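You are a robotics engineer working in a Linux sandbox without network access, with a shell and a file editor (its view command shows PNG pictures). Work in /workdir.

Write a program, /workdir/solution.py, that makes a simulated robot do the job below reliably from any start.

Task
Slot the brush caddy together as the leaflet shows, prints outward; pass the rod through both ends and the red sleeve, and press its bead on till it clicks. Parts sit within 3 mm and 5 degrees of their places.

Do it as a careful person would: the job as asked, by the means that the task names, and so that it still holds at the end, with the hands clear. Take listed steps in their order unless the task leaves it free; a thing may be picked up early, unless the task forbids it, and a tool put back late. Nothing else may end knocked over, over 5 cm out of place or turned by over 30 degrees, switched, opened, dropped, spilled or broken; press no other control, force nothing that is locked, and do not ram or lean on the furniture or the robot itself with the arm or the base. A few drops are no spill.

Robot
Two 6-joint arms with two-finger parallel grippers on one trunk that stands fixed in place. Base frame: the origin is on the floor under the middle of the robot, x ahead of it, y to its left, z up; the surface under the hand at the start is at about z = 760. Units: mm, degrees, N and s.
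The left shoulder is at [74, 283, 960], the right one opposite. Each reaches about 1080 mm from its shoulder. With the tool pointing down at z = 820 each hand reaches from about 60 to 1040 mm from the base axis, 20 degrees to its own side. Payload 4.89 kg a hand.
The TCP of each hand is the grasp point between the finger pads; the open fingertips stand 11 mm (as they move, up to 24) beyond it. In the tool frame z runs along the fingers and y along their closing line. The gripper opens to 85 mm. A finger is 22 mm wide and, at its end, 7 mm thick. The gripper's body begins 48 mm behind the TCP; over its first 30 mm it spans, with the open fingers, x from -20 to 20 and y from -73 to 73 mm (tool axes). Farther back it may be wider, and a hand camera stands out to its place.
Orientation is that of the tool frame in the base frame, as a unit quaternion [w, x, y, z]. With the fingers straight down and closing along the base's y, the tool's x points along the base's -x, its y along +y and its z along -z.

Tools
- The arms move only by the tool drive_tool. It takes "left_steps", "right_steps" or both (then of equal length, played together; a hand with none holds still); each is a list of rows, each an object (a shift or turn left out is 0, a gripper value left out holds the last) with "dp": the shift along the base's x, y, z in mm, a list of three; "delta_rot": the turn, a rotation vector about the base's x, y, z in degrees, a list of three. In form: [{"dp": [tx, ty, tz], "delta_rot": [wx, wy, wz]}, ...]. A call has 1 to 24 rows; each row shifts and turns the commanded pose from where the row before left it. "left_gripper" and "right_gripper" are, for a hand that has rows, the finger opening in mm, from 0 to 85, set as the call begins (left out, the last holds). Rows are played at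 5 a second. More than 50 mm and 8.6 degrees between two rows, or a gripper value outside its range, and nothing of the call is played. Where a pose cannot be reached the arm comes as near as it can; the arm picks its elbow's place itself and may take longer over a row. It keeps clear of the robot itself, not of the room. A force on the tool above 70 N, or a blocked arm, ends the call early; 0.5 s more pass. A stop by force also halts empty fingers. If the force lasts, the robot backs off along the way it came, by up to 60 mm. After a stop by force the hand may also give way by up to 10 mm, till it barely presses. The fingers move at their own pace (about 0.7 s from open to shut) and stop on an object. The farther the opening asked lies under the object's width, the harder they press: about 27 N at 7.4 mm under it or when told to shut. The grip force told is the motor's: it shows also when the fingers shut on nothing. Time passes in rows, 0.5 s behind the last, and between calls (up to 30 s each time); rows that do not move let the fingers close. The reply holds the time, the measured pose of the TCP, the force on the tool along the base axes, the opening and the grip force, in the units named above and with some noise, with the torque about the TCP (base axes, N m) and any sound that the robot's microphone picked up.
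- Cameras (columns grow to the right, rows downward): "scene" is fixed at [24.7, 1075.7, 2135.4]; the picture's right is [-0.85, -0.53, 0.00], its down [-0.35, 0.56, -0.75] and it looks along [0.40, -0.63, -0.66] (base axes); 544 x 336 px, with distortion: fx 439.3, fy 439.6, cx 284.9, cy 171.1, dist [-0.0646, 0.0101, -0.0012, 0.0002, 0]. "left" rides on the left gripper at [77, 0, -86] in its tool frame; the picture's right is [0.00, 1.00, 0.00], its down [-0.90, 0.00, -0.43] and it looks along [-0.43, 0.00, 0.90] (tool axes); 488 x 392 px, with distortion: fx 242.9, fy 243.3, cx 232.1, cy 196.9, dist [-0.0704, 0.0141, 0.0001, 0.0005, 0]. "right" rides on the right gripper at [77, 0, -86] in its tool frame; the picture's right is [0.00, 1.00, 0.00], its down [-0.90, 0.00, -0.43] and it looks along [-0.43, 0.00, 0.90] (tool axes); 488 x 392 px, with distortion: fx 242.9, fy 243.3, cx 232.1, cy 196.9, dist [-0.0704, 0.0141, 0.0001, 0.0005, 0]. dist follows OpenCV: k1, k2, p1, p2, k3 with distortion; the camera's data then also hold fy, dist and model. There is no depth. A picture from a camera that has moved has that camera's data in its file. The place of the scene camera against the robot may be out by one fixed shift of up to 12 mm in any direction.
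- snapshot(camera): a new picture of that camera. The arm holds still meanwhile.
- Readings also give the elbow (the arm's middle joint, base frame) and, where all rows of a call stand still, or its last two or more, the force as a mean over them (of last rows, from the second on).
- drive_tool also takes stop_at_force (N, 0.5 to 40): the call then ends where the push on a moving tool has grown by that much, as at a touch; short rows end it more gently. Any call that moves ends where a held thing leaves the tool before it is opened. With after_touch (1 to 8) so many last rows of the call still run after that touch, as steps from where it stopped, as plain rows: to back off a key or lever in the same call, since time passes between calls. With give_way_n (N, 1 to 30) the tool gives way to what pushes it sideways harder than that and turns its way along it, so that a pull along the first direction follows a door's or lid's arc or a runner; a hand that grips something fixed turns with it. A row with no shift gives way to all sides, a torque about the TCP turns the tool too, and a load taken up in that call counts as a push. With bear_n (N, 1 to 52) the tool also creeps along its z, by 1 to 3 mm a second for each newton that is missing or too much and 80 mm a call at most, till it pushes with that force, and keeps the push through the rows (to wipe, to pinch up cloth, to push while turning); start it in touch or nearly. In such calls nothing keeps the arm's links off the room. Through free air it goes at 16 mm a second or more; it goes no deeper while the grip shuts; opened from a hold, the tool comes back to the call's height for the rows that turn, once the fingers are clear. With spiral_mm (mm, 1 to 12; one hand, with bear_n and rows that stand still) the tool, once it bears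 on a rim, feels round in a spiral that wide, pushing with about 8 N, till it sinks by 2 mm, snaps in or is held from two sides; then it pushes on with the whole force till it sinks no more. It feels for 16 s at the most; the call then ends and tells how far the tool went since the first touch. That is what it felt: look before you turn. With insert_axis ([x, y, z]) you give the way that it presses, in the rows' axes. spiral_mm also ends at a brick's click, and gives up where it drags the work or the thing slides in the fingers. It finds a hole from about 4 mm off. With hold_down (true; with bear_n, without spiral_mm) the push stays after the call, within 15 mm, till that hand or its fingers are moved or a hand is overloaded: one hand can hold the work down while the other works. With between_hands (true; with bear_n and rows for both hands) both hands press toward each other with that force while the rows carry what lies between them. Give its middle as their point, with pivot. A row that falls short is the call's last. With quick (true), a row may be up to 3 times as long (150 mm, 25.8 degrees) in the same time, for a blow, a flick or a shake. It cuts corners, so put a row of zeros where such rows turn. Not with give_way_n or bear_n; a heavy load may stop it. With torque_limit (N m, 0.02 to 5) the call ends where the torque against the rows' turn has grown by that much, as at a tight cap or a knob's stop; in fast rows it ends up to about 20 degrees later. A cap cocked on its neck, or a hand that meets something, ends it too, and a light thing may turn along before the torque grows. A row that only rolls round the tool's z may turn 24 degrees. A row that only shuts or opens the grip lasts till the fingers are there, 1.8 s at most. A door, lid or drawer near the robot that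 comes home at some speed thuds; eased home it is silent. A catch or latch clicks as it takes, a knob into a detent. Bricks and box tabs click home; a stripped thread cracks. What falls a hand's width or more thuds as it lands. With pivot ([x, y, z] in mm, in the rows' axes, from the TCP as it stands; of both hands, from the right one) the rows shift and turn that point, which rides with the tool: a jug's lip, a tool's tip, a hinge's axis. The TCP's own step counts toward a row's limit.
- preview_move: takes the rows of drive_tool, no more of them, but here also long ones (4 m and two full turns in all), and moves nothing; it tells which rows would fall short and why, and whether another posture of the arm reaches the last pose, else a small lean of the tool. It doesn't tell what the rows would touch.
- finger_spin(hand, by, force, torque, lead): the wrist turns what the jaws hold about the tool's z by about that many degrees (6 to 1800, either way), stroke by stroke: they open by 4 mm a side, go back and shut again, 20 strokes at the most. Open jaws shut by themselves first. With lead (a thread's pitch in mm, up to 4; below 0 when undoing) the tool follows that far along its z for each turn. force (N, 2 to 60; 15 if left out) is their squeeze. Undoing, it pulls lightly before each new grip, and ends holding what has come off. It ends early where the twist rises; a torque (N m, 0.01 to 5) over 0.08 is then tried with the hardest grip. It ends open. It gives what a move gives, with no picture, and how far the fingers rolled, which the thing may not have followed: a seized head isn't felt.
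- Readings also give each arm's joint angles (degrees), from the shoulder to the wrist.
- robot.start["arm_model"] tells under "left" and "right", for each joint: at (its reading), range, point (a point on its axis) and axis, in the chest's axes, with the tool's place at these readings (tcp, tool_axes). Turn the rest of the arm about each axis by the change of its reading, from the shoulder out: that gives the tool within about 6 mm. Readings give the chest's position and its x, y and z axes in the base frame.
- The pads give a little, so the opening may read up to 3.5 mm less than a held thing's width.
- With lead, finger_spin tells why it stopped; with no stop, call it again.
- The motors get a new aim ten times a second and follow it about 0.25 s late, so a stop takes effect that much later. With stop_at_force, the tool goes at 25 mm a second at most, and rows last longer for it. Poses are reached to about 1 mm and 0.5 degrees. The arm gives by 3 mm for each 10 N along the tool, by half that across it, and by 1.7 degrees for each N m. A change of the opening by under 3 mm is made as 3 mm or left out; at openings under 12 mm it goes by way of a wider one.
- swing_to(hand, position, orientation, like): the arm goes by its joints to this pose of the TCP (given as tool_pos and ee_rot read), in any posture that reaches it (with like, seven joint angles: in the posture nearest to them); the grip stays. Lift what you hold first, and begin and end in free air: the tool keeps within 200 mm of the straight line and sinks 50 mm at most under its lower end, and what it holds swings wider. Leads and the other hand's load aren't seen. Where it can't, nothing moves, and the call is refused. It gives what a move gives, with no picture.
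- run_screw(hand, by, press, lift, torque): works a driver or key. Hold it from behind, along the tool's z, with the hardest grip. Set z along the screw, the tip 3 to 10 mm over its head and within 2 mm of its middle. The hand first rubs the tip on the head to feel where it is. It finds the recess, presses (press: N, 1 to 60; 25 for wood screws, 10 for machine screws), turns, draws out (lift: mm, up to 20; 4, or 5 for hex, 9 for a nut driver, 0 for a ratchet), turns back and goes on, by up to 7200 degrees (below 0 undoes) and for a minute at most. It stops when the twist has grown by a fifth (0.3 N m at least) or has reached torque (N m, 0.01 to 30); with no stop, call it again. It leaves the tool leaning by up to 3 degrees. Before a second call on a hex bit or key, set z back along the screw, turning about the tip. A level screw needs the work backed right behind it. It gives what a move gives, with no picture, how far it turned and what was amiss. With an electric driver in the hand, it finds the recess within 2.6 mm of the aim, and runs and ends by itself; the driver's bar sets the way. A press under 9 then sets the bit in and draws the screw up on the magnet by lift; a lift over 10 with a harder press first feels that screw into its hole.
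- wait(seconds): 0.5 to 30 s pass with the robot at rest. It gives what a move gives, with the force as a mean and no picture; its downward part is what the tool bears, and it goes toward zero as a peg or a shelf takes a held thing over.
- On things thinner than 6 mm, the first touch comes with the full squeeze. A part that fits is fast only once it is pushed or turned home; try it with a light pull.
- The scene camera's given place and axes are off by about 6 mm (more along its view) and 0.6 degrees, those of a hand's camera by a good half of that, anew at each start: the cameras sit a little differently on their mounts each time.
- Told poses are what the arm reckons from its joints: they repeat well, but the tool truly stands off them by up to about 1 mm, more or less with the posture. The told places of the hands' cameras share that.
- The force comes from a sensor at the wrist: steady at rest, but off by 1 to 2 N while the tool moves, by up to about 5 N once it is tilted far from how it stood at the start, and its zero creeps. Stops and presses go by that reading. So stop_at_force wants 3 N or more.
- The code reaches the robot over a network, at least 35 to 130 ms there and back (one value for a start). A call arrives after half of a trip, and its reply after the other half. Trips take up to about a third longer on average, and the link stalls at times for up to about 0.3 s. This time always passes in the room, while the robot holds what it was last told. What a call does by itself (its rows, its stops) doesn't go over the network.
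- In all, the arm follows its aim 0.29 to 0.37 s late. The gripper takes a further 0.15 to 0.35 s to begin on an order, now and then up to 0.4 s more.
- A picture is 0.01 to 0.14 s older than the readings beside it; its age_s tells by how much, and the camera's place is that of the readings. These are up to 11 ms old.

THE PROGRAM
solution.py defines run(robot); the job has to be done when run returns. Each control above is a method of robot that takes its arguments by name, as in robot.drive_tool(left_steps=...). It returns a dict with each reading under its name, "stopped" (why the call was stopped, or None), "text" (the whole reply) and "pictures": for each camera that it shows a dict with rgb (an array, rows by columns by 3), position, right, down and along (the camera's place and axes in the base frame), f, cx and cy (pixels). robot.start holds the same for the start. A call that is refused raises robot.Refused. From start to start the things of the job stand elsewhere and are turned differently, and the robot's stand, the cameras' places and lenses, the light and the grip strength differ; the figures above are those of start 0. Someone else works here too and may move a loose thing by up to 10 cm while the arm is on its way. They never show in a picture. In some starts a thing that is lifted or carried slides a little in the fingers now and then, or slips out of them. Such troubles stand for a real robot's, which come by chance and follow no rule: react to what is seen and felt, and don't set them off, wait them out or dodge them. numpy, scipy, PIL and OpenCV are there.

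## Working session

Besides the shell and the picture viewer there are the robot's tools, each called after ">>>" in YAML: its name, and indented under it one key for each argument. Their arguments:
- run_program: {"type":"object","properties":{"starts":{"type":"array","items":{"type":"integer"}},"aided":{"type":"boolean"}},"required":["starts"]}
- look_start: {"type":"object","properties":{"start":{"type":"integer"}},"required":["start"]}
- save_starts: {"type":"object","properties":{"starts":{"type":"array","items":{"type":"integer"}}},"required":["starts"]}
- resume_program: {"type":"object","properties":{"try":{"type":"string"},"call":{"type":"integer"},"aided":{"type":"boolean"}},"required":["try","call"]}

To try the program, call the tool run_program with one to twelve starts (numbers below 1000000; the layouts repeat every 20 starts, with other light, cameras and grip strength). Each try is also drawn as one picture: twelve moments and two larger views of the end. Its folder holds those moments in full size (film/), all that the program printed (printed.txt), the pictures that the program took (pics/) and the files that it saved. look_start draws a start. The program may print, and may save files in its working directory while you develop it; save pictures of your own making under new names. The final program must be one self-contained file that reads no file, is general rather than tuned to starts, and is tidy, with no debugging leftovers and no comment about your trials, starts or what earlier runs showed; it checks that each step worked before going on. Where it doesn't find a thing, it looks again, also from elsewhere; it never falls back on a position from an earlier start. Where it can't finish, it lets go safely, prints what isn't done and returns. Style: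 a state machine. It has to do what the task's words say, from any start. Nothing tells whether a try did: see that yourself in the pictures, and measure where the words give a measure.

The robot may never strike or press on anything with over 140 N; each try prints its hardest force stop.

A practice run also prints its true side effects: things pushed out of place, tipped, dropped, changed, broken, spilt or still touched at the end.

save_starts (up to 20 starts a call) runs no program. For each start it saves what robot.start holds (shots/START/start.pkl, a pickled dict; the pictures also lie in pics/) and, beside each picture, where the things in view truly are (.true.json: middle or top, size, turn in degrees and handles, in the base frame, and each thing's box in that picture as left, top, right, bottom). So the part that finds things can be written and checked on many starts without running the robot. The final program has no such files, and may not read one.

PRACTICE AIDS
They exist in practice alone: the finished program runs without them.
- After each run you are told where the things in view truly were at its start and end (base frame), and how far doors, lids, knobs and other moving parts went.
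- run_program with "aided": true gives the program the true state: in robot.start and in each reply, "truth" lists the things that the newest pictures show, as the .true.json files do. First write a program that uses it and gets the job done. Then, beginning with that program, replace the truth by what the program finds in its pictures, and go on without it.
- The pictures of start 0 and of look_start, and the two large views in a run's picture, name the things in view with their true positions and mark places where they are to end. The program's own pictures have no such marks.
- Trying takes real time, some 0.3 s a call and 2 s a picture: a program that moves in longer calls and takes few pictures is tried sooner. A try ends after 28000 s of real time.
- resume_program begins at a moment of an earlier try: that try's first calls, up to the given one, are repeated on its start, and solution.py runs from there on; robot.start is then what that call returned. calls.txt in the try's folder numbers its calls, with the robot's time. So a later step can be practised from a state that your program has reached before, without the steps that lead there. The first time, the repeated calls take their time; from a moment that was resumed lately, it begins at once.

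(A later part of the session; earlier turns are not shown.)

View /tmp/a.png

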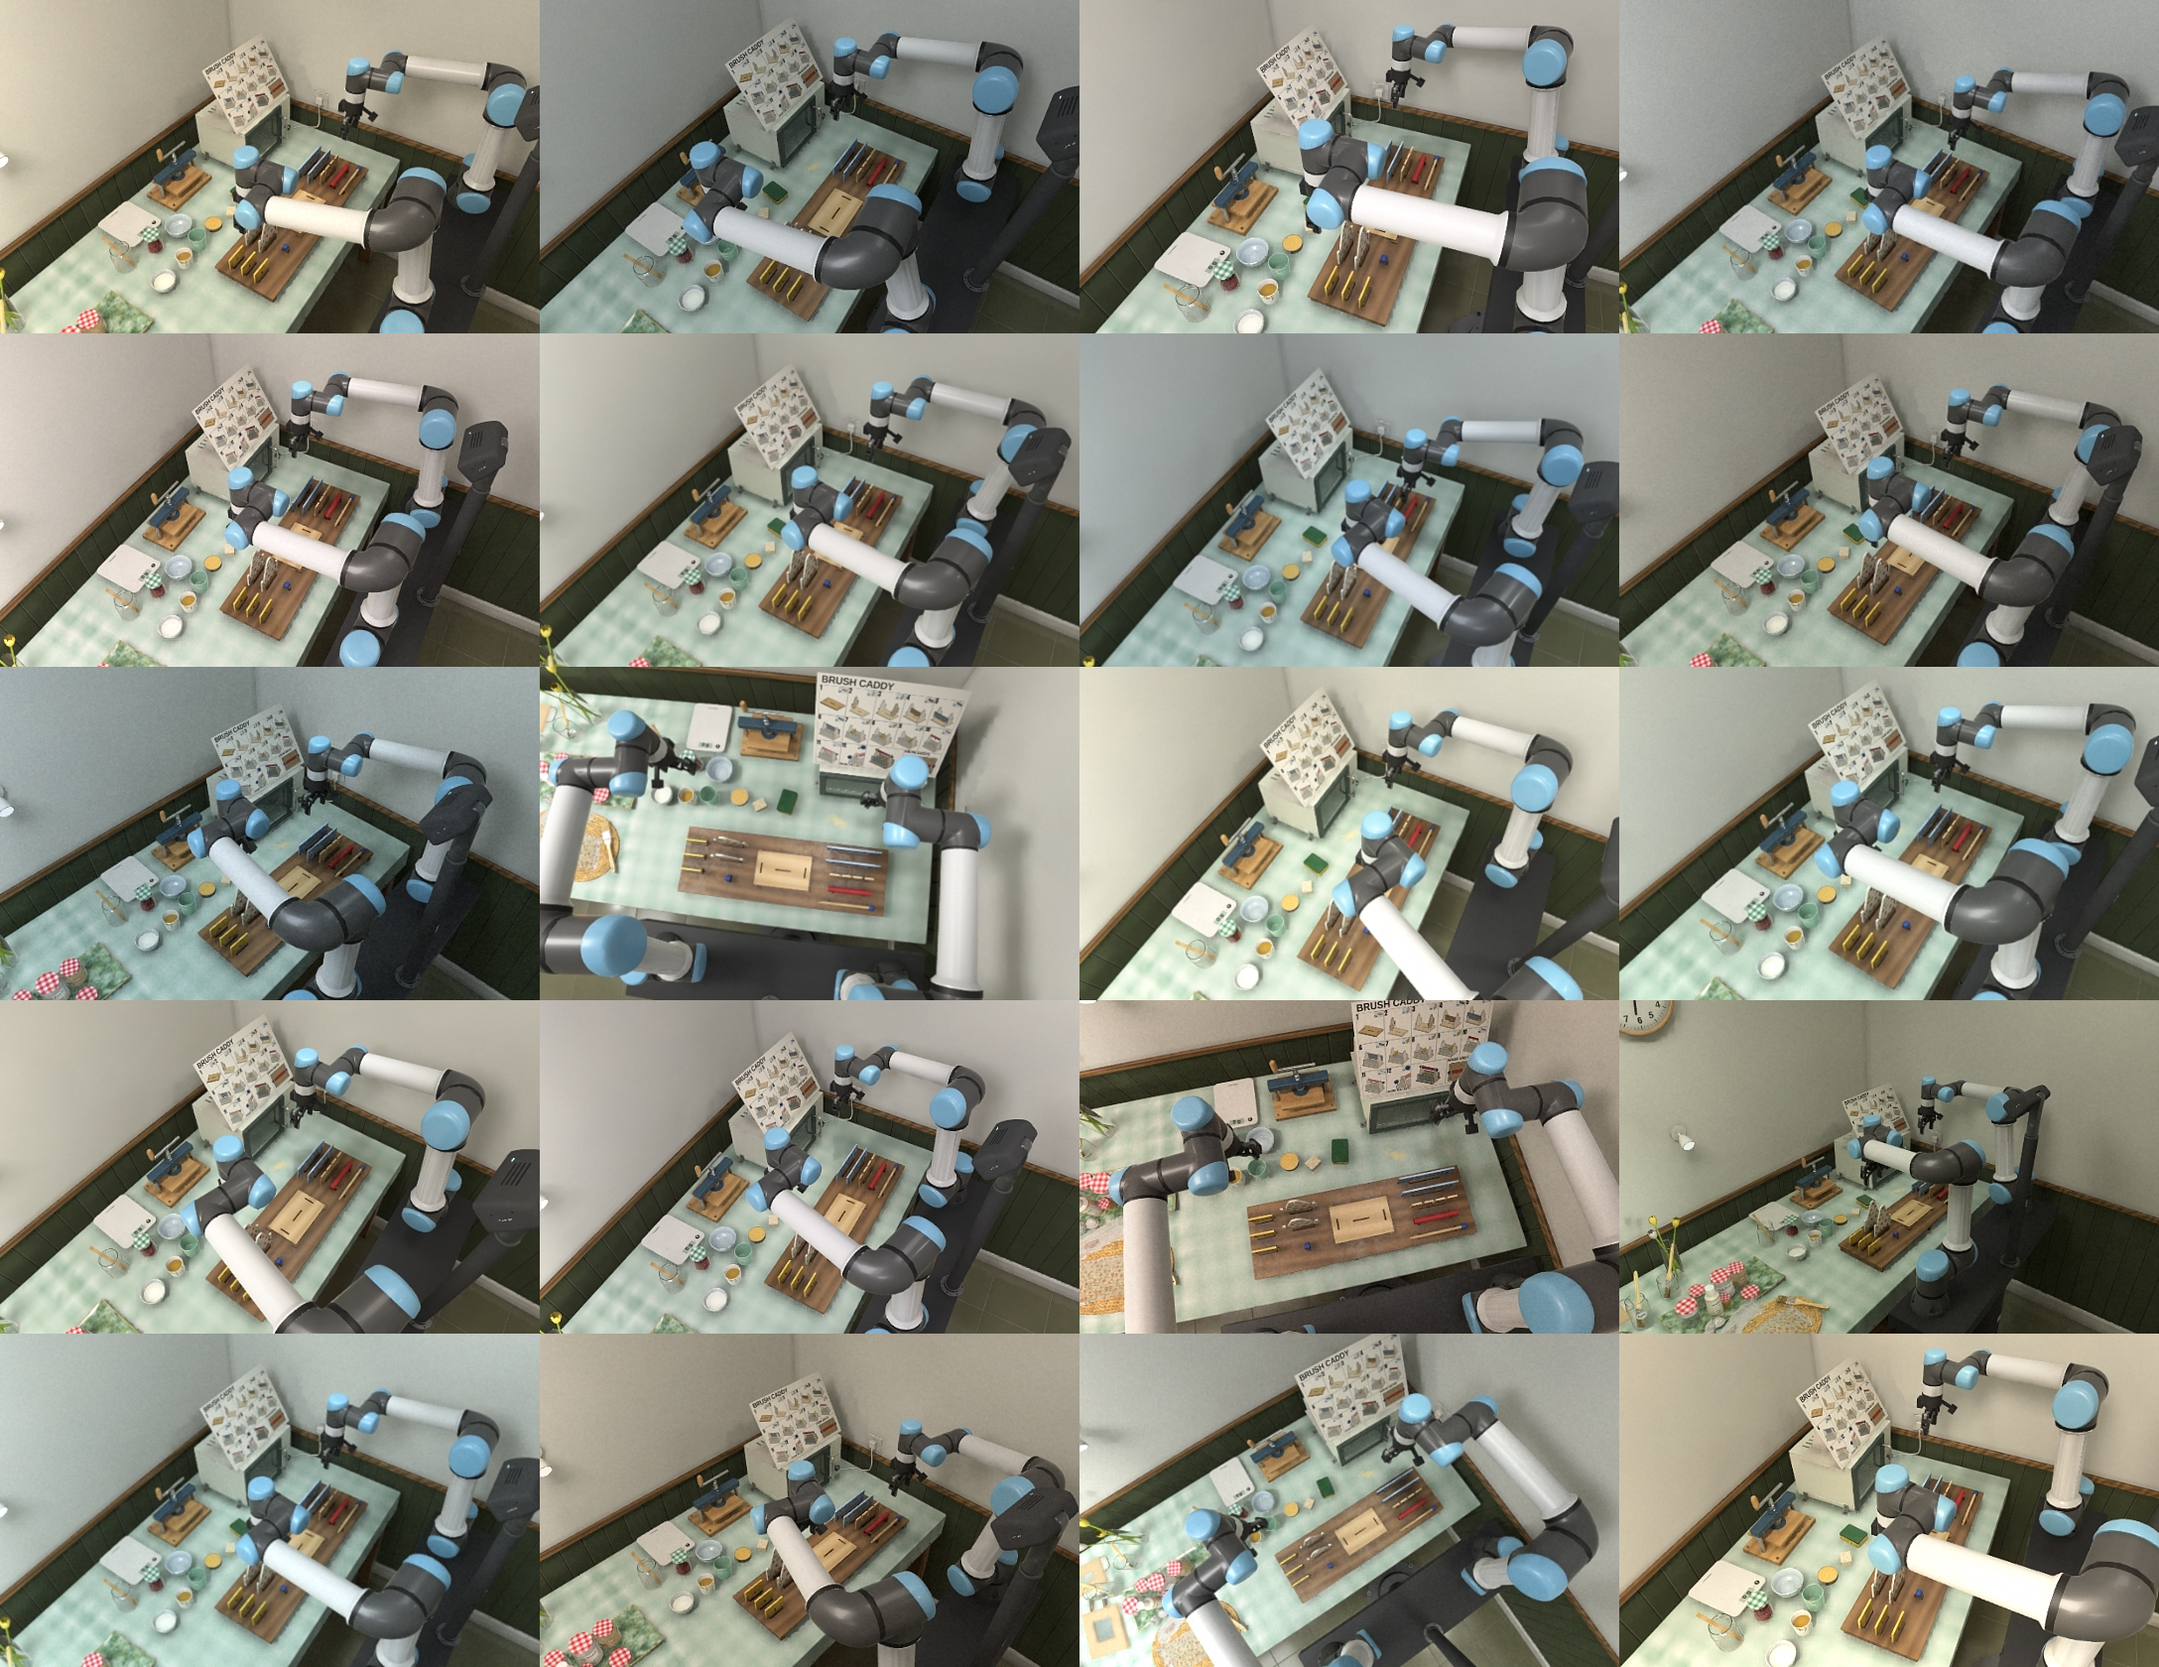

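```bash
cd /workdir; mkdir -p dev; cat > dev/tri.py <<'E'
import pickle,numpy as np,cv2
def ray(p,u,v):
    K=np.array([[p['f'],0,p['cx']],[0,p['fy'],p['cy']],[0,0,1]])
    x,y=cv2.undistortPoints(np.array([[[u,v]]],float),K,np.array(p['dist'],float))[0,0]
    d=x*p['right']+y*p['down']+p['along']; return np.array(p['position']),d/np.linalg.norm(d)
def tri(rs):
    A=np.zeros((3,3));b=np.zeros(3)
    for o,d in rs:
        M=np.eye(3)-np.outer(d,d);A+=M;b+=M@o
    return np.linalg.solve(A,b)
if __name__=='__main__':
    a=pickle.load(open('shots/0/start.pkl','rb'))['pictures']['scene']
    b=pickle.load(open('shots/9/start.pkl','rb'))['pictures']['scene']
    for pa,pb in [((204,70),(279,6)),((263,34),(436,24)),((239,134),(276,97))]:
        o,d=ray(b,*pb); print(tri([ray(a,*pa),(o+[200,0,0],d)]))
E
python3 dev/tri.py; python3 -c "
from PIL import Image
im=Image.open('shots/9/pics/000_scene.png').crop((260,0,460,130)); im.resize((im.width*7,im.height*7),Image.LANCZOS).save('/tmp/a.png')"
```

```text
[1106.04002213  -56.5329348  1296.70165091]
[1104.40900967 -454.92704332 1296.05163756]
[ 965.53552288  -60.97102596 1043.17124682]
```

View /tmp/a.png

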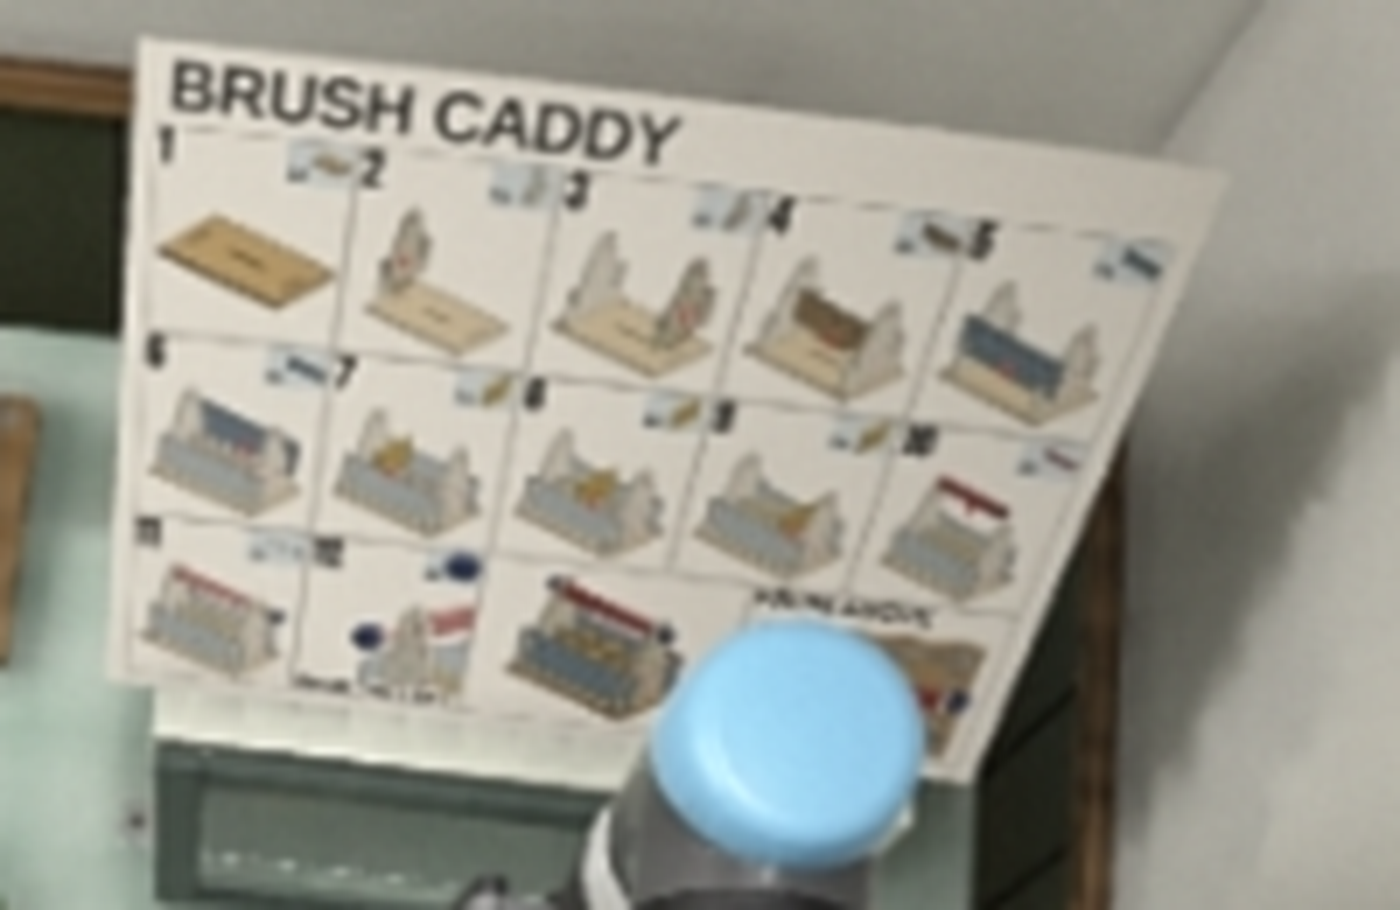

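```bash
cd /workdir; cat > dev/base.py <<'E'
import numpy as np, pickle, cv2, time
from scipy.spatial.transform import Rotation as Rot
DOWN=np.diag([-1.,1,-1])
def rz(a): return Rot.from_euler('z',a,degrees=True).as_matrix()
def ry(a): return Rot.from_euler('y',a,degrees=True).as_matrix()
def rx(a): return Rot.from_euler('x',a,degrees=True).as_matrix()
class B:
    def __init__(s,robot):
        s.r=robot; s.last=robot.start; s.log=[]
    def pose(s,h):
        q=s.last[h+'_ee_rot']
        return np.array(s.last[h+'_tool_pos'],float),Rot.from_quat([q[1],q[2],q[3],q[0]]).as_matrix()
    def upd(s,r):
        s.last={**s.last,**r}; return r
    def go(s,h,p=None,R=None,grip=None,step=40,**kw):
        p0,R0=s.pose(h)
        p=p0 if p is None else np.array(p,float); R=R0 if R is None else R
        w=Rot.from_matrix(R@R0.T).as_rotvec(degrees=True)
        n=int(max(1,np.ceil(np.linalg.norm(p-p0)/step),np.ceil(np.linalg.norm(w)/8)))
        rows=[{'dp':((p-p0)/n).tolist(),'delta_rot':(w/n).tolist()}]*n
        while rows:
            a={h+'_steps':rows[:24],**kw}
            if grip is not None: a[h+'_gripper']=grip
            r=s.upd(s.r.drive_tool(**a)); rows=rows[24:]
            if r['stopped']: print('STOP',r['stopped']); break
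        p1,R1=s.pose(h)
        print(h,'go',np.round(p,1),'err',np.round(p1-p,1),np.round(Rot.from_matrix(R1@R.T).as_rotvec(degrees=True),2),'F',r[h+'_wrist_force'],'gap',r[h+'_finger_gap'],r[h+'_finger_force'],'t',r['time'],r[h+'_joint angles'])
        return r
    def snap(s,cam,tag=''):
        r=s.r.snapshot(camera=cam); s.upd(r)
        s.log.append(dict(tag=tag,cam=cam,pic=r['pictures'][cam],rd={k:v for k,v in s.last.items() if k not in('pictures','arm_model')}))
        return r
    def look(s,h,target,dist,R,tag=''):
        along=R@np.array([-0.43,0,0.903]); c=np.array(target)-dist*along
        s.go(h,c-R@np.array([77,0,-86.]),R); return s.snap(h,tag)
    def save(s): pickle.dump(s.log,open('log.pkl','wb'))
E
cat > dev/e1.py <<'E'
def run(robot):
    b=B(robot)
    r=b.go('right',[650,-250,1200]); print(r['text']); print(r.keys(), r['pictures'].keys())
    R=ry(-35.5)@DOWN
    o=np.array([965,-258,1043.]); u=np.array([.484,0,.875])
    r=b.look('right',o+u*190,300,R,'leaf'); print(r['text'])
    for v in (240,160,90):
        for y in (110,0,-110):
            b.look('right',o+u*v+[0,y,0],165,R,'leaf')
    b.look('right',o+u*190,300,R,'leaf')
    b.save()
E
cat dev/base.py dev/e1.py > solution.py
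```

```text
(no output)
```

>>> run_program:
  starts: [0]
  aided: true

```text
start 0: the program ran to its end; ended at 19 s after 23 calls; force stops 0; side effects: none; picture: runs/002_start0/film.png
truly, at the start (base frame, mm): berry end panel middle [700.0, 225.0, 878.0], turned -90.0 degrees; berry end panel middle [640.0, 225.0, 878.0], turned -90.0 degrees; long divider middle [625.0, -240.0, 833.0], turned -90.0 degrees; flower side panel middle [725.0, -240.0, 832.0], turned -90.0 degrees; flower side panel middle [675.0, -240.0, 832.0], turned -90.0 degrees; short divider middle [690.0, 360.0, 828.0], turned -90.0 degrees; short divider middle [635.0, 360.0, 828.0], turned -90.0 degrees; short divider middle [580.0, 360.0, 828.0], turned -90.0 degrees; handle sleeve middle [572.0, -240.0, 825.0], turned 5.0 degrees; handle rod middle [519.0, -236.0, 827.0], turned 180.0 degrees; handle bead middle [565.0, 222.0, 825.0], turned 91.0 degrees; mixing cup middle [882.0, 358.0, 795.0], turned -90.0 degrees; paint cup middle [870.0, 450.0, 790.0], turned -90.0 degrees; caddy floor middle [620.0, 20.0, 806.0], turned -90.0 degrees; caddy work board middle [620.0, 20.0, 793.0], turned -90.0 degrees; wax tin middle [900.0, 245.0, 770.0], turned -90.0 degrees
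truly, at the end (base frame, mm): berry end panel middle [700.0, 225.0, 878.0], turned -90.0 degrees; berry end panel middle [640.0, 225.0, 878.0], turned -90.0 degrees; long divider middle [625.0, -240.0, 833.0], turned -90.0 degrees; flower side panel middle [725.0, -240.0, 832.0], turned -90.0 degrees; flower side panel middle [675.0, -240.0, 832.0], turned -90.0 degrees; short divider middle [690.0, 360.0, 828.0], turned -90.0 degrees; short divider middle [635.0, 360.0, 828.0], turned -90.0 degrees; short divider middle [580.0, 360.0, 828.0], turned -90.0 degrees; handle sleeve middle [572.0, -240.0, 825.0], turned 5.0 degrees; handle rod middle [519.0, -236.0, 827.0], turned 180.0 degrees; handle bead middle [565.0, 222.0, 825.0], turned 91.0 degrees; leaflet middle [1080.0, -265.0, 1133.0], turned -90.0 degrees; mixing cup middle [882.0, 358.0, 795.0], turned -90.0 degrees; paint cup middle [870.0, 450.0, 790.0], turned -90.0 degrees; caddy floor middle [620.0, 20.0, 806.0], turned -90.0 degrees; wax tin middle [900.0, 245.0, 770.0], turned -90.0 degrees
truly, parts that move: drying box door turns from 0 (shut) to 110 (open) degrees: 0 at the start, 0 to 0 on the way, 0 at the end
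moment: [-0.05, 0.04, -0.02]
right_finger_gap: 85.1
right_finger_force: 0.0
right_joint angles: [3.4, 15.5, 0.0, 63.9, 79.3, 89.9, 3.4]
right_elbow: [173.1, -406.2, 1370.0]
right joints allow a turn about the tool's z of: [170.0, -170.0]
chest position: [0.1, -0.0, 960.1]
chest axes: [[1.0, 0.0, 0.0], [0.0, 1.0, 0.0], [0.0, 0.0, 1.0]]
dict_keys(['stopped', 'text', 'time', 'left_tool_pos', 'left_ee_rot', 'left_wrist_force', 'left_moment', 'left_finger_gap', 'left_finger_force', 'left_joint angles', 'left_elbow', 'right_tool_pos', 'right_ee_rot', 'right_wrist_force', 'right_moment', 'right_finger_gap', 'right_finger_force', 'right_joint angles', 'right_elbow', "right joints allow a turn about the tool's z of", 'chest position', 'chest axes', 'truth', 'pictures']) dict_keys([])
right go [ 907.3 -258.  1329.6] err [ 0.5 -0.1 -0.3] [-0.22 -0.03 -0.07] F [-0.8, 0.5, -2.7] gap 85.1 0.0 t 3.9 [2.3, 44.5, 0.0, 13.8, 93.8, 91.6, 1.9]
taken
right go [1049.5 -148.  1307.8] err [-131.9 -103.    18.9] [-0.22 -0.25 -0.07] F [-0.7, 0.1, -2.4] gap 85.1 0.0 t 5.0 [2.9, 51.3, 0.0, 1.2, 88.2, 91.9, 2.3]
right go [1049.5 -258.  1307.8] err [-130.9    6.8   18.4] [-0.22 -0.25 -0.07] F [-0.9, 0.3, -2.2] gap 85.1 0.0 t 6.1 [2.8, 51.4, 0.0, 1.1, 88.3, 91.8, 2.3]
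right go [1049.5 -368.  1307.8] err [-127.5  113.    17. ] [ 0.03 -0.75 -0.11] F [-0.8, 0.4, -2.5] gap 85.1 0.1 t 7.1 [2.5, 50.8, 0.0, 2.7, 89.7, 91.4, 2.1]
right go [1010.8 -148.  1237.8] err [ -83.8 -100.6   79.8] [ 0.03 -0.86 -0.11] F [-1.1, 0.3, -2.5] gap 85.1 0.1 t 8.2 [2.9, 52.0, 0.0, 1.6, 89.9, 91.7, 2.5]
right go [1010.8 -258.  1237.8] err [-71.7   7.3  65.7] [ 0.14 -0.86 -0.07] F [-0.5, 0.1, -2.1] gap 85.1 0.1 t 9.3 [2.7, 53.6, 0.0, 1.1, 91.1, 91.5, 2.3]
right go [1010.8 -368.  1237.8] err [-37.7  58.3  31.4] [ 0.14 -0.86 -0.07] F [-0.8, 0.7, -2.7] gap 85.1 0.1 t 10.8 [-1.8, 56.5, 0.0, 1.1, 93.9, 88.9, -1.3]
right go [ 976.9 -148.  1176.5] err [ 0.4 -0.1  0.1] [-0.21 -0.25  0.29] F [-0.8, 0.7, -2.3] gap 85.1 0.1 t 12.6 [9.9, 57.4, 0.0, 13.9, 106.7, 95.7, 7.7]
right go [ 976.9 -258.  1176.5] err [-0.3  0.5  0.4] [ 0.36 -0.03 -0.  ] F [-0.6, 0.5, -2.4] gap 85.1 0.1 t 14.3 [2.0, 47.6, 0.0, 32.2, 115.3, 90.9, 1.9]
right go [ 976.9 -368.  1176.5] err [-0.1 -0.4  0.1] [ 0.03  0.33 -0.11] F [-0.5, 0.7, -2.7] gap 85.1 0.3 t 15.9 [-6.1, 44.4, 0.0, 37.8, 117.1, 86.5, -4.9]
right go [ 907.3 -258.  1329.6] err [-0.1  0.4 -0.7] [-0.36  0.12  0.  ] F [-0.4, 0.2, -2.3] gap 85.1 0.1 t 18.6 [2.4, 44.4, 0.0, 14.0, 93.8, 91.7, 1.7]
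```

```bash
cd /workdir; ls runs/002_start0 runs/002_start0/pics; cat runs/002_start0/calls.txt | head -5; head -30 runs/002_start0/printed.txt; cat > dev/mont.py <<'E'
import sys,pickle,numpy as np
from PIL import Image,ImageDraw
# mont.py run idx,idx scale cols [rot]
L=pickle.load(open(sys.argv[1]+'/log.pkl','rb'))
idx=[int(i) for i in sys.argv[2].split(',')] if sys.argv[2]!='all' else range(len(L))
sc=float(sys.argv[3]); cols=int(sys.argv[4]); rot=len(sys.argv)>5
ims=[]
for i in idx:
    im=Image.fromarray(L[i]['pic']['rgb'])
    if rot: im=im.rotate(180)
    im=im.resize((int(im.width*sc),int(im.height*sc)),Image.LANCZOS); ImageDraw.Draw(im).text((3,3),f"{i} {L[i]['tag']}",fill=(255,255,0)); ims.append(im)
w=max(i.width for i in ims);h=max(i.height for i in ims)
W=Image.new('RGB',(w*cols,h*((len(ims)+cols-1)//cols)))
for k,im in enumerate(ims): W.paste(im,((k%cols)*w,(k//cols)*h))
W.save('/tmp/a.png')
E
python3 dev/mont.py runs/002_start0 0,7,8,9 2 2 r
```

```text
runs/002_start0:
calls.txt
film
film.png
log.pkl
pics
printed.txt
solution.py

runs/002_start0/pics:
000_left.json
000_left.png
000_right.json
000_right.png
000_scene.json
000_scene.png
003_right.json
003_right.png
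006_right.json
006_right.png
008_right.json
008_right.png
010_right.json
010_right.png
012_right.json
012_right.png
014_right.json
014_right.png
017_right.json
017_right.png
019_right.json
019_right.png
021_right.json
021_right.png
024_right.json
024_right.png
026_right.json
026_right.png
1 1.5 s drive_tool
2 3.9 s drive_tool
3 4.0 s snapshot
4 5.0 s drive_tool
5 5.1 s snapshot
right go [ 650. -250. 1200.] err [-0.8  0.2  0.2] [0. 0. 0.] F [0.2, 0.0, -0.8] gap 85.1 0.0 t 1.5 [3.4, 15.5, 0.0, 63.9, 79.3, 89.9, 3.4]
time: 1.5
left_tool_pos: [623.5, 341.8, 1049.1]
left_ee_rot: [0.0, 0.0, 1.0, 0.0]
left_wrist_force: [0.6, 0.0, 0.4]
left_moment: [0.01, 0.11, 0.0]
left_finger_gap: 85.1
left_finger_force: 0.1
left_joint angles: [-5.7, 9.6, 0.0, 93.4, 103.0, 90.0, -5.7]
left_elbow: [131.1, 420.1, 1379.2]
right_tool_pos: [649.2, -249.8, 1200.2]
right_ee_rot: [0.0, 0.0, 1.0, 0.001]
right_wrist_force: [0.2, 0.0, -0.8]
right_moment: [-0.05, 0.04, -0.02]
right_finger_gap: 85.1
right_finger_force: 0.0
right_joint angles: [3.4, 15.5, 0.0, 63.9, 79.3, 89.9, 3.4]
right_elbow: [173.1, -406.2, 1370.0]
right joints allow a turn about the tool's z of: [170.0, -170.0]
chest position: [0.1, -0.0, 960.1]
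chest axes: [[1.0, 0.0, 0.0], [0.0, 1.0, 0.0], [0.0, 0.0, 1.0]]
dict_keys(['stopped', 'text', 'time', 'left_tool_pos', 'left_ee_rot', 'left_wrist_force', 'left_moment', 'left_finger_gap', 'left_finger_force', 'left_joint angles', 'left_elbow', 'right_tool_pos', 'right_ee_rot', 'right_wrist_force', 'right_moment', 'right_finger_gap', 'right_finger_force', 'right_joint angles', 'right_elbow', "right joints allow a turn about the tool's z of", 'chest position', 'chest axes', 'truth', 'pictures']) dict_keys([])
right go [ 907.3 -258.  1329.6] err [ 0.5 -0.1 -0.3] [-0.22 -0.03 -0.07] F [-0.8, 0.5, -2.7] gap 85.1 0.0 t 3.9 [2.3, 44.5, 0.0, 13.8, 93.8, 91.6, 1.9]
taken
right go [1049.5 -148.  1307.8] err [-131.9 -103.    18.9] [-0.22 -0.25 -0.07] F [-0.7, 0.1, -2.4] gap 85.1 0.0 t 5.0 [2.9, 51.3, 0.0, 1.2, 88.2, 91.9, 2.3]
right go [1049.5 -258.  1307.8] err [-130.9    6.8   18.4] [-0.22 -0.25 -0.07] F [-0.9, 0.3, -2.2] gap 85.1 0.0 t 6.1 [2.8, 51.4, 0.0, 1.1, 88.3, 91.8, 2.3]
right go [1049.5 -368.  1307.8] err [-127.5  113.    17. ] [ 0.03 -0.75 -0.11] F [-0.8, 0.4, -2.5] gap 85.1 0.1 t 7.1 [2.5, 50.8, 0.0, 2.7, 89.7, 91.4, 2.1]
right go [1010.8 -148.  1237.8] err [ -83.8 -100.6   79.8] [ 0.03 -0.86 -0.11] F [-1.1, 0.3, -2.5] gap 85.1 0.1 t 8.2 [2.9, 52.0, 0.0, 1.6, 89.9, 91.7, 2.5]
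right go [1010.8 -258.  1237.8] err [-71.7   7.3  65.7] [ 0.14 -0.86 -0.07] F [-0.5, 0.1, -2.1] gap 85.1 0.1 t 9.3 [2.7, 53.6, 0.0, 1.1, 91.1, 91.5, 2.3]
right go [1010.8 -368.  1237.8] err [-37.7  58.3  31.4] [ 0.14 -0.86 -0.07] F [-0.8, 0.7, -2.7] gap 85.1 0.1 t 10.8 [-1.8, 56.5, 0.0, 1.1, 93.9, 88.9, -1.3]
```

View /tmp/a.png

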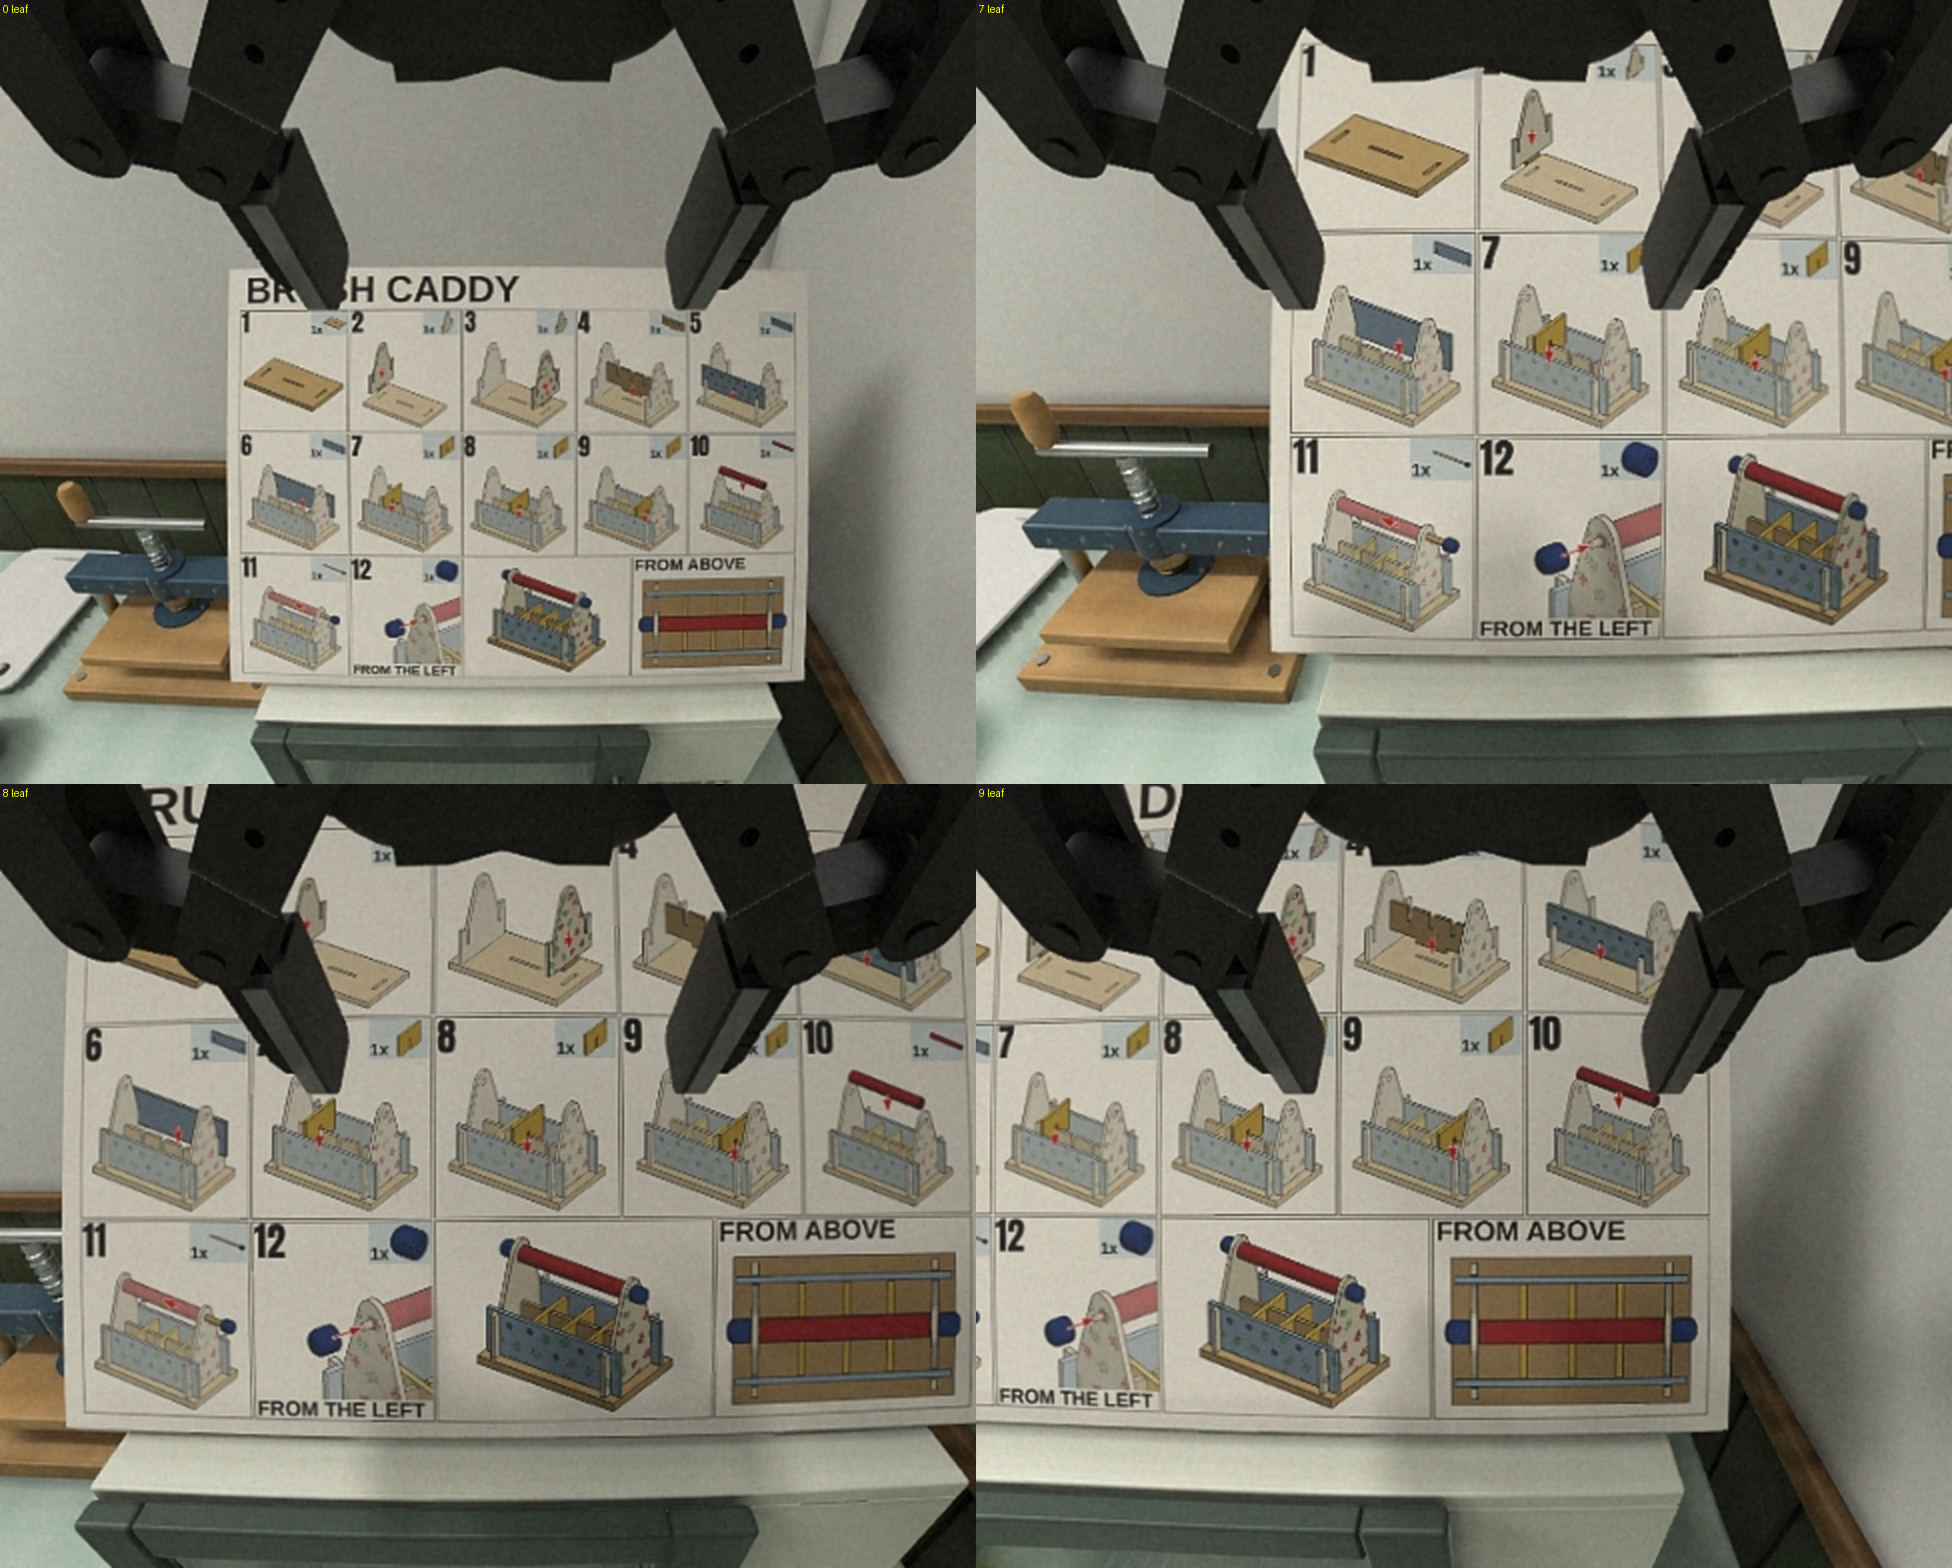

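```bash
cd /workdir; cat > dev/e2.py <<'E'
def run(robot):
    b=B(robot)
    T=lambda tilt,yaw=0: rz(yaw)@ry(-tilt)@DOWN
    b.go('left',[623,420,1100])
    # floor from straight above
    b.look('right',[620,20,812],260,T(-25.5),'floor')
    b.look('right',[620,20,812],170,T(-25.5),'floor')
    b.look('right',[620,-64,812],150,T(-25.5),'floor R')
    b.look('right',[620,-64,812],160,T(15),'floor R obl')
    b.look('right',[560,-80,812],160,T(15),'floor corner')
    b.go('right',[560,-100,950])
    b.look('right',[545,-240,825],220,T(-25.5),'rod top')
    b.look('right',[519,-160,825],160,T(-25.5),'rod tip')
    b.look('right',[519,-320,825],160,T(-25.5),'rod head')
    b.look('right',[519,-240,825],200,T(25),'rod obl')
    b.look('right',[625,-240,850],200,T(25),'long obl')
    b.go('right',[560,-240,1000],T(0))
    b.look('right',[545,-150,825],170,T(15,-90),'sleeve end')
    b.go('right',[650,-200,1020],T(0,-90))
    b.look('right',[700,-240,850],220,T(10,-150),'back of sides')
    b.go('right',[650,-200,1050],T(0,-90))
    b.go('right',[550,-300,1050],T(0))
    b.go('left',[520,300,1100])
    b.look('left',[640,225,890],210,T(40),'end front')
    b.look('left',[565,222,825],170,T(10),'bead')
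    b.look('left',[580,360,830],160,T(25),'short')
    b.go('left',[540,300,1050],T(0))
    b.go('left',[540,200,1050],T(0,90))
    b.look('left',[560,222,825],170,T(20,70),'bead hole')
    b.go('left',[540,200,1100],T(0,90))
    b.look('left',[690,225,900],240,T(10,160),'back of ends')
    b.save()
E
cat dev/base.py dev/e2.py > solution.py
```

```text
(no output)
```

>>> run_program:
  starts: [0]

```text
start 0: the program ran to its end; ended at 54 s after 44 calls; force stops 0; side effects: none; picture: runs/003_start0/film.png
truly, at the start (base frame, mm): berry end panel middle [700.0, 225.0, 878.0], turned -90.0 degrees; berry end panel middle [640.0, 225.0, 878.0], turned -90.0 degrees; long divider middle [625.0, -240.0, 833.0], turned -90.0 degrees; flower side panel middle [725.0, -240.0, 832.0], turned -90.0 degrees; flower side panel middle [675.0, -240.0, 832.0], turned -90.0 degrees; short divider middle [690.0, 360.0, 828.0], turned -90.0 degrees; short divider middle [635.0, 360.0, 828.0], turned -90.0 degrees; short divider middle [580.0, 360.0, 828.0], turned -90.0 degrees; handle sleeve middle [572.0, -240.0, 825.0], turned 5.0 degrees; handle rod middle [519.0, -236.0, 827.0], turned 180.0 degrees; handle bead middle [565.0, 222.0, 825.0], turned 91.0 degrees; mixing cup middle [882.0, 358.0, 795.0], turned -90.0 degrees; paint cup middle [870.0, 450.0, 790.0], turned -90.0 degrees; caddy floor middle [620.0, 20.0, 806.0], turned -90.0 degrees; caddy work board middle [620.0, 20.0, 793.0], turned -90.0 degrees; wax tin middle [900.0, 245.0, 770.0], turned -90.0 degrees
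truly, at the end (base frame, mm): berry end panel middle [700.0, 225.0, 878.0], turned -90.0 degrees; berry end panel middle [640.0, 225.0, 878.0], turned -90.0 degrees; long divider middle [625.0, -240.0, 833.0], turned -90.0 degrees; flower side panel middle [725.0, -240.0, 832.0], turned -90.0 degrees; flower side panel middle [675.0, -240.0, 832.0], turned -90.0 degrees; short divider middle [690.0, 360.0, 828.0], turned -90.0 degrees; short divider middle [635.0, 360.0, 828.0], turned -90.0 degrees; short divider middle [580.0, 360.0, 828.0], turned -90.0 degrees; handle sleeve middle [572.0, -240.0, 825.0], turned 5.0 degrees; handle rod middle [519.0, -236.0, 827.0], turned 180.0 degrees; handle bead middle [565.0, 222.0, 825.0], turned 91.0 degrees; felt block middle [875.0, 155.0, 774.0], turned -55.0 degrees; wax tin middle [900.0, 245.0, 770.0], turned -90.0 degrees; caddy floor middle [620.0, 20.0, 806.0], turned -90.0 degrees; mixing cup middle [882.0, 358.0, 795.0], turned -90.0 degrees; caddy work board middle [620.0, 20.0, 793.0], turned -90.0 degrees
truly, parts that move: drying box door turns from 0 (shut) to 110 (open) degrees: 0 at the start, 0 to 0 on the way, 0 at the end; drying box knob turns from -35 (shut) to 35 (open) degrees: -35 at the start, -35 to -35 on the way, -35 at the end
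0.39] F [-0.7, -0.1, -2.0] gap 85.1 0.0 t 19.2 [8.4, -1.5, 0.0, 141.5, 164.8, 93.8, 7.9]
right go [ 576.9 -240.   931.9] err [-0.1  0.1 -0.1] [0.31 0.4  0.19] F [-0.7, 0.6, -1.8] gap 85.1 0.0 t 20.7 [6.0, 7.9, 0.0, 125.8, 158.2, 92.2, 5.4]
right go [ 560. -240. 1000.] err [0.1 0.4 0.2] [-0.46 -0.23 -0.23] F [0.4, 0.0, -0.6] gap 85.1 0.2 t 22.4 [5.4, 6.4, 0.0, 104.6, 111.3, 90.4, 5.6]
right go [ 545.  -136.3  891.2] err [-0.5 -0.  -0.4] [0.22 0.05 0.4 ] F [-0.6, -0.4, -0.4] gap 85.1 0.0 t 25.6 [22.5, 21.5, 0.0, 102.7, 118.6, 103.7, 112.8]
right go [ 650. -200. 1020.] err [-0.3 -0.4  0. ] [-0.08 -0.24 -0.32] F [-0.2, -0.3, -0.7] gap 85.1 0.0 t 27.4 [8.2, 18.6, 0.0, 86.4, 105.2, 90.2, 98.5]
right go [ 732.  -221.6  957.9] err [ 0.4  0.6 -0.5] [-0.12  0.3   0.13] F [-0.4, -0.2, 0.4] gap 85.1 0.1 t 29.8 [6.9, 36.3, 0.0, 67.1, 93.8, 94.0, 157.2]
right go [ 650. -200. 1050.] err [-0.3  0.1 -0.1] [ 0.    0.   -0.16] F [0.0, -0.3, -0.5] gap 85.1 0.1 t 32.3 [8.2, 17.8, 0.0, 82.9, 100.7, 90.0, 98.3]
right go [ 550. -300. 1050.] err [0.  0.4 0.3] [0.23 0.34 0.11] F [0.3, -0.1, -0.1] gap 85.1 0.1 t 35.5 [-1.7, 0.9, 0.0, 102.6, 103.2, 89.8, -1.8]
left go [ 520.  300. 1100.] err [-0.4 -0.4 -0.1] [ 0.11 -0.11  0.  ] F [-0.1, 0.1, -0.1] gap 85.1 0.1 t 37.0 [-1.6, -4.6, 0.0, 100.8, 96.3, 90.1, -1.6]
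left go [563.2 225.  960.8] err [0.  0.4 0.7] [-0.08  0.27  0.22] F [0.9, -1.0, 0.7] gap 85.1 0.0 t 38.8 [9.6, 6.0, 0.0, 133.5, 178.8, 96.2, 7.7]
left go [557.1 222.  892.2] err [-0.  -0.7 -0.6] [-0.23 -0.44 -0.02] F [0.8, -0.1, 0.4] gap 85.1 0.1 t 40.5 [7.9, 11.9, 0.0, 120.4, 142.7, 91.3, 7.7]
left go [562.7 360.  886.5] err [0.4 0.5 0.3] [ 0.07  0.18 -0.34] F [0.6, -0.7, 0.2] gap 85.1 0.0 t 42.1 [-10.9, 8.1, 0.0, 135.6, 168.1, 85.4, -10.3]
left go [ 540.  300. 1050.] err [-0.9 -0.2  0.3] [ 0.11 -0.34  0.  ] F [0.1, 0.1, 0.5] gap 85.1 0.2 t 44.0 [-1.6, -0.9, 0.0, 104.6, 104.0, 90.1, -1.6]
left go [ 540.  200. 1050.] err [ 1.4  0.5 -0.4] [-0.24 -0.24  0.  ] F [0.9, 0.6, 0.4] gap 85.1 0.0 t 47.2 [9.7, 4.0, 0.0, 99.7, 103.9, 89.8, 99.8]
left go [553.4 203.7 889.8] err [-0.6 -0.5  0.1] [-0.22  0.12  0.32] F [1.4, -0.5, 0.1] gap 85.1 0.0 t 49.0 [18.2, 17.8, 0.0, 111.4, 129.8, 109.8, 88.4]
left go [ 540.  200. 1100.] err [ 0.4  0.6 -1. ] [0.32 0.16 0.  ] F [0.5, 0.3, -0.2] gap 85.1 0.0 t 51.0 [10.0, 3.0, 0.0, 93.2, 96.0, 90.3, 100.0]
left go [ 735.6  208.4 1024.2] err [-0.1  0.2  0.5] [-0.26 -0.05  0.02] F [0.0, 0.3, 0.1] gap 85.1 0.1 t 53.6 [7.2, 35.6, 0.0, 58.1, 84.1, 92.0, 167.3]
```

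```bash
cd /workdir; python3 dev/mont.py runs/003_start0 0,1,2,3,4,5,6,7,8 1.35 3 r; cp /tmp/a.png /tmp/b.png;  python3 dev/mont.py runs/003_start0 9,10,11,12,13,14,15,16 1.35 3 r
```

```text
(no output)
```

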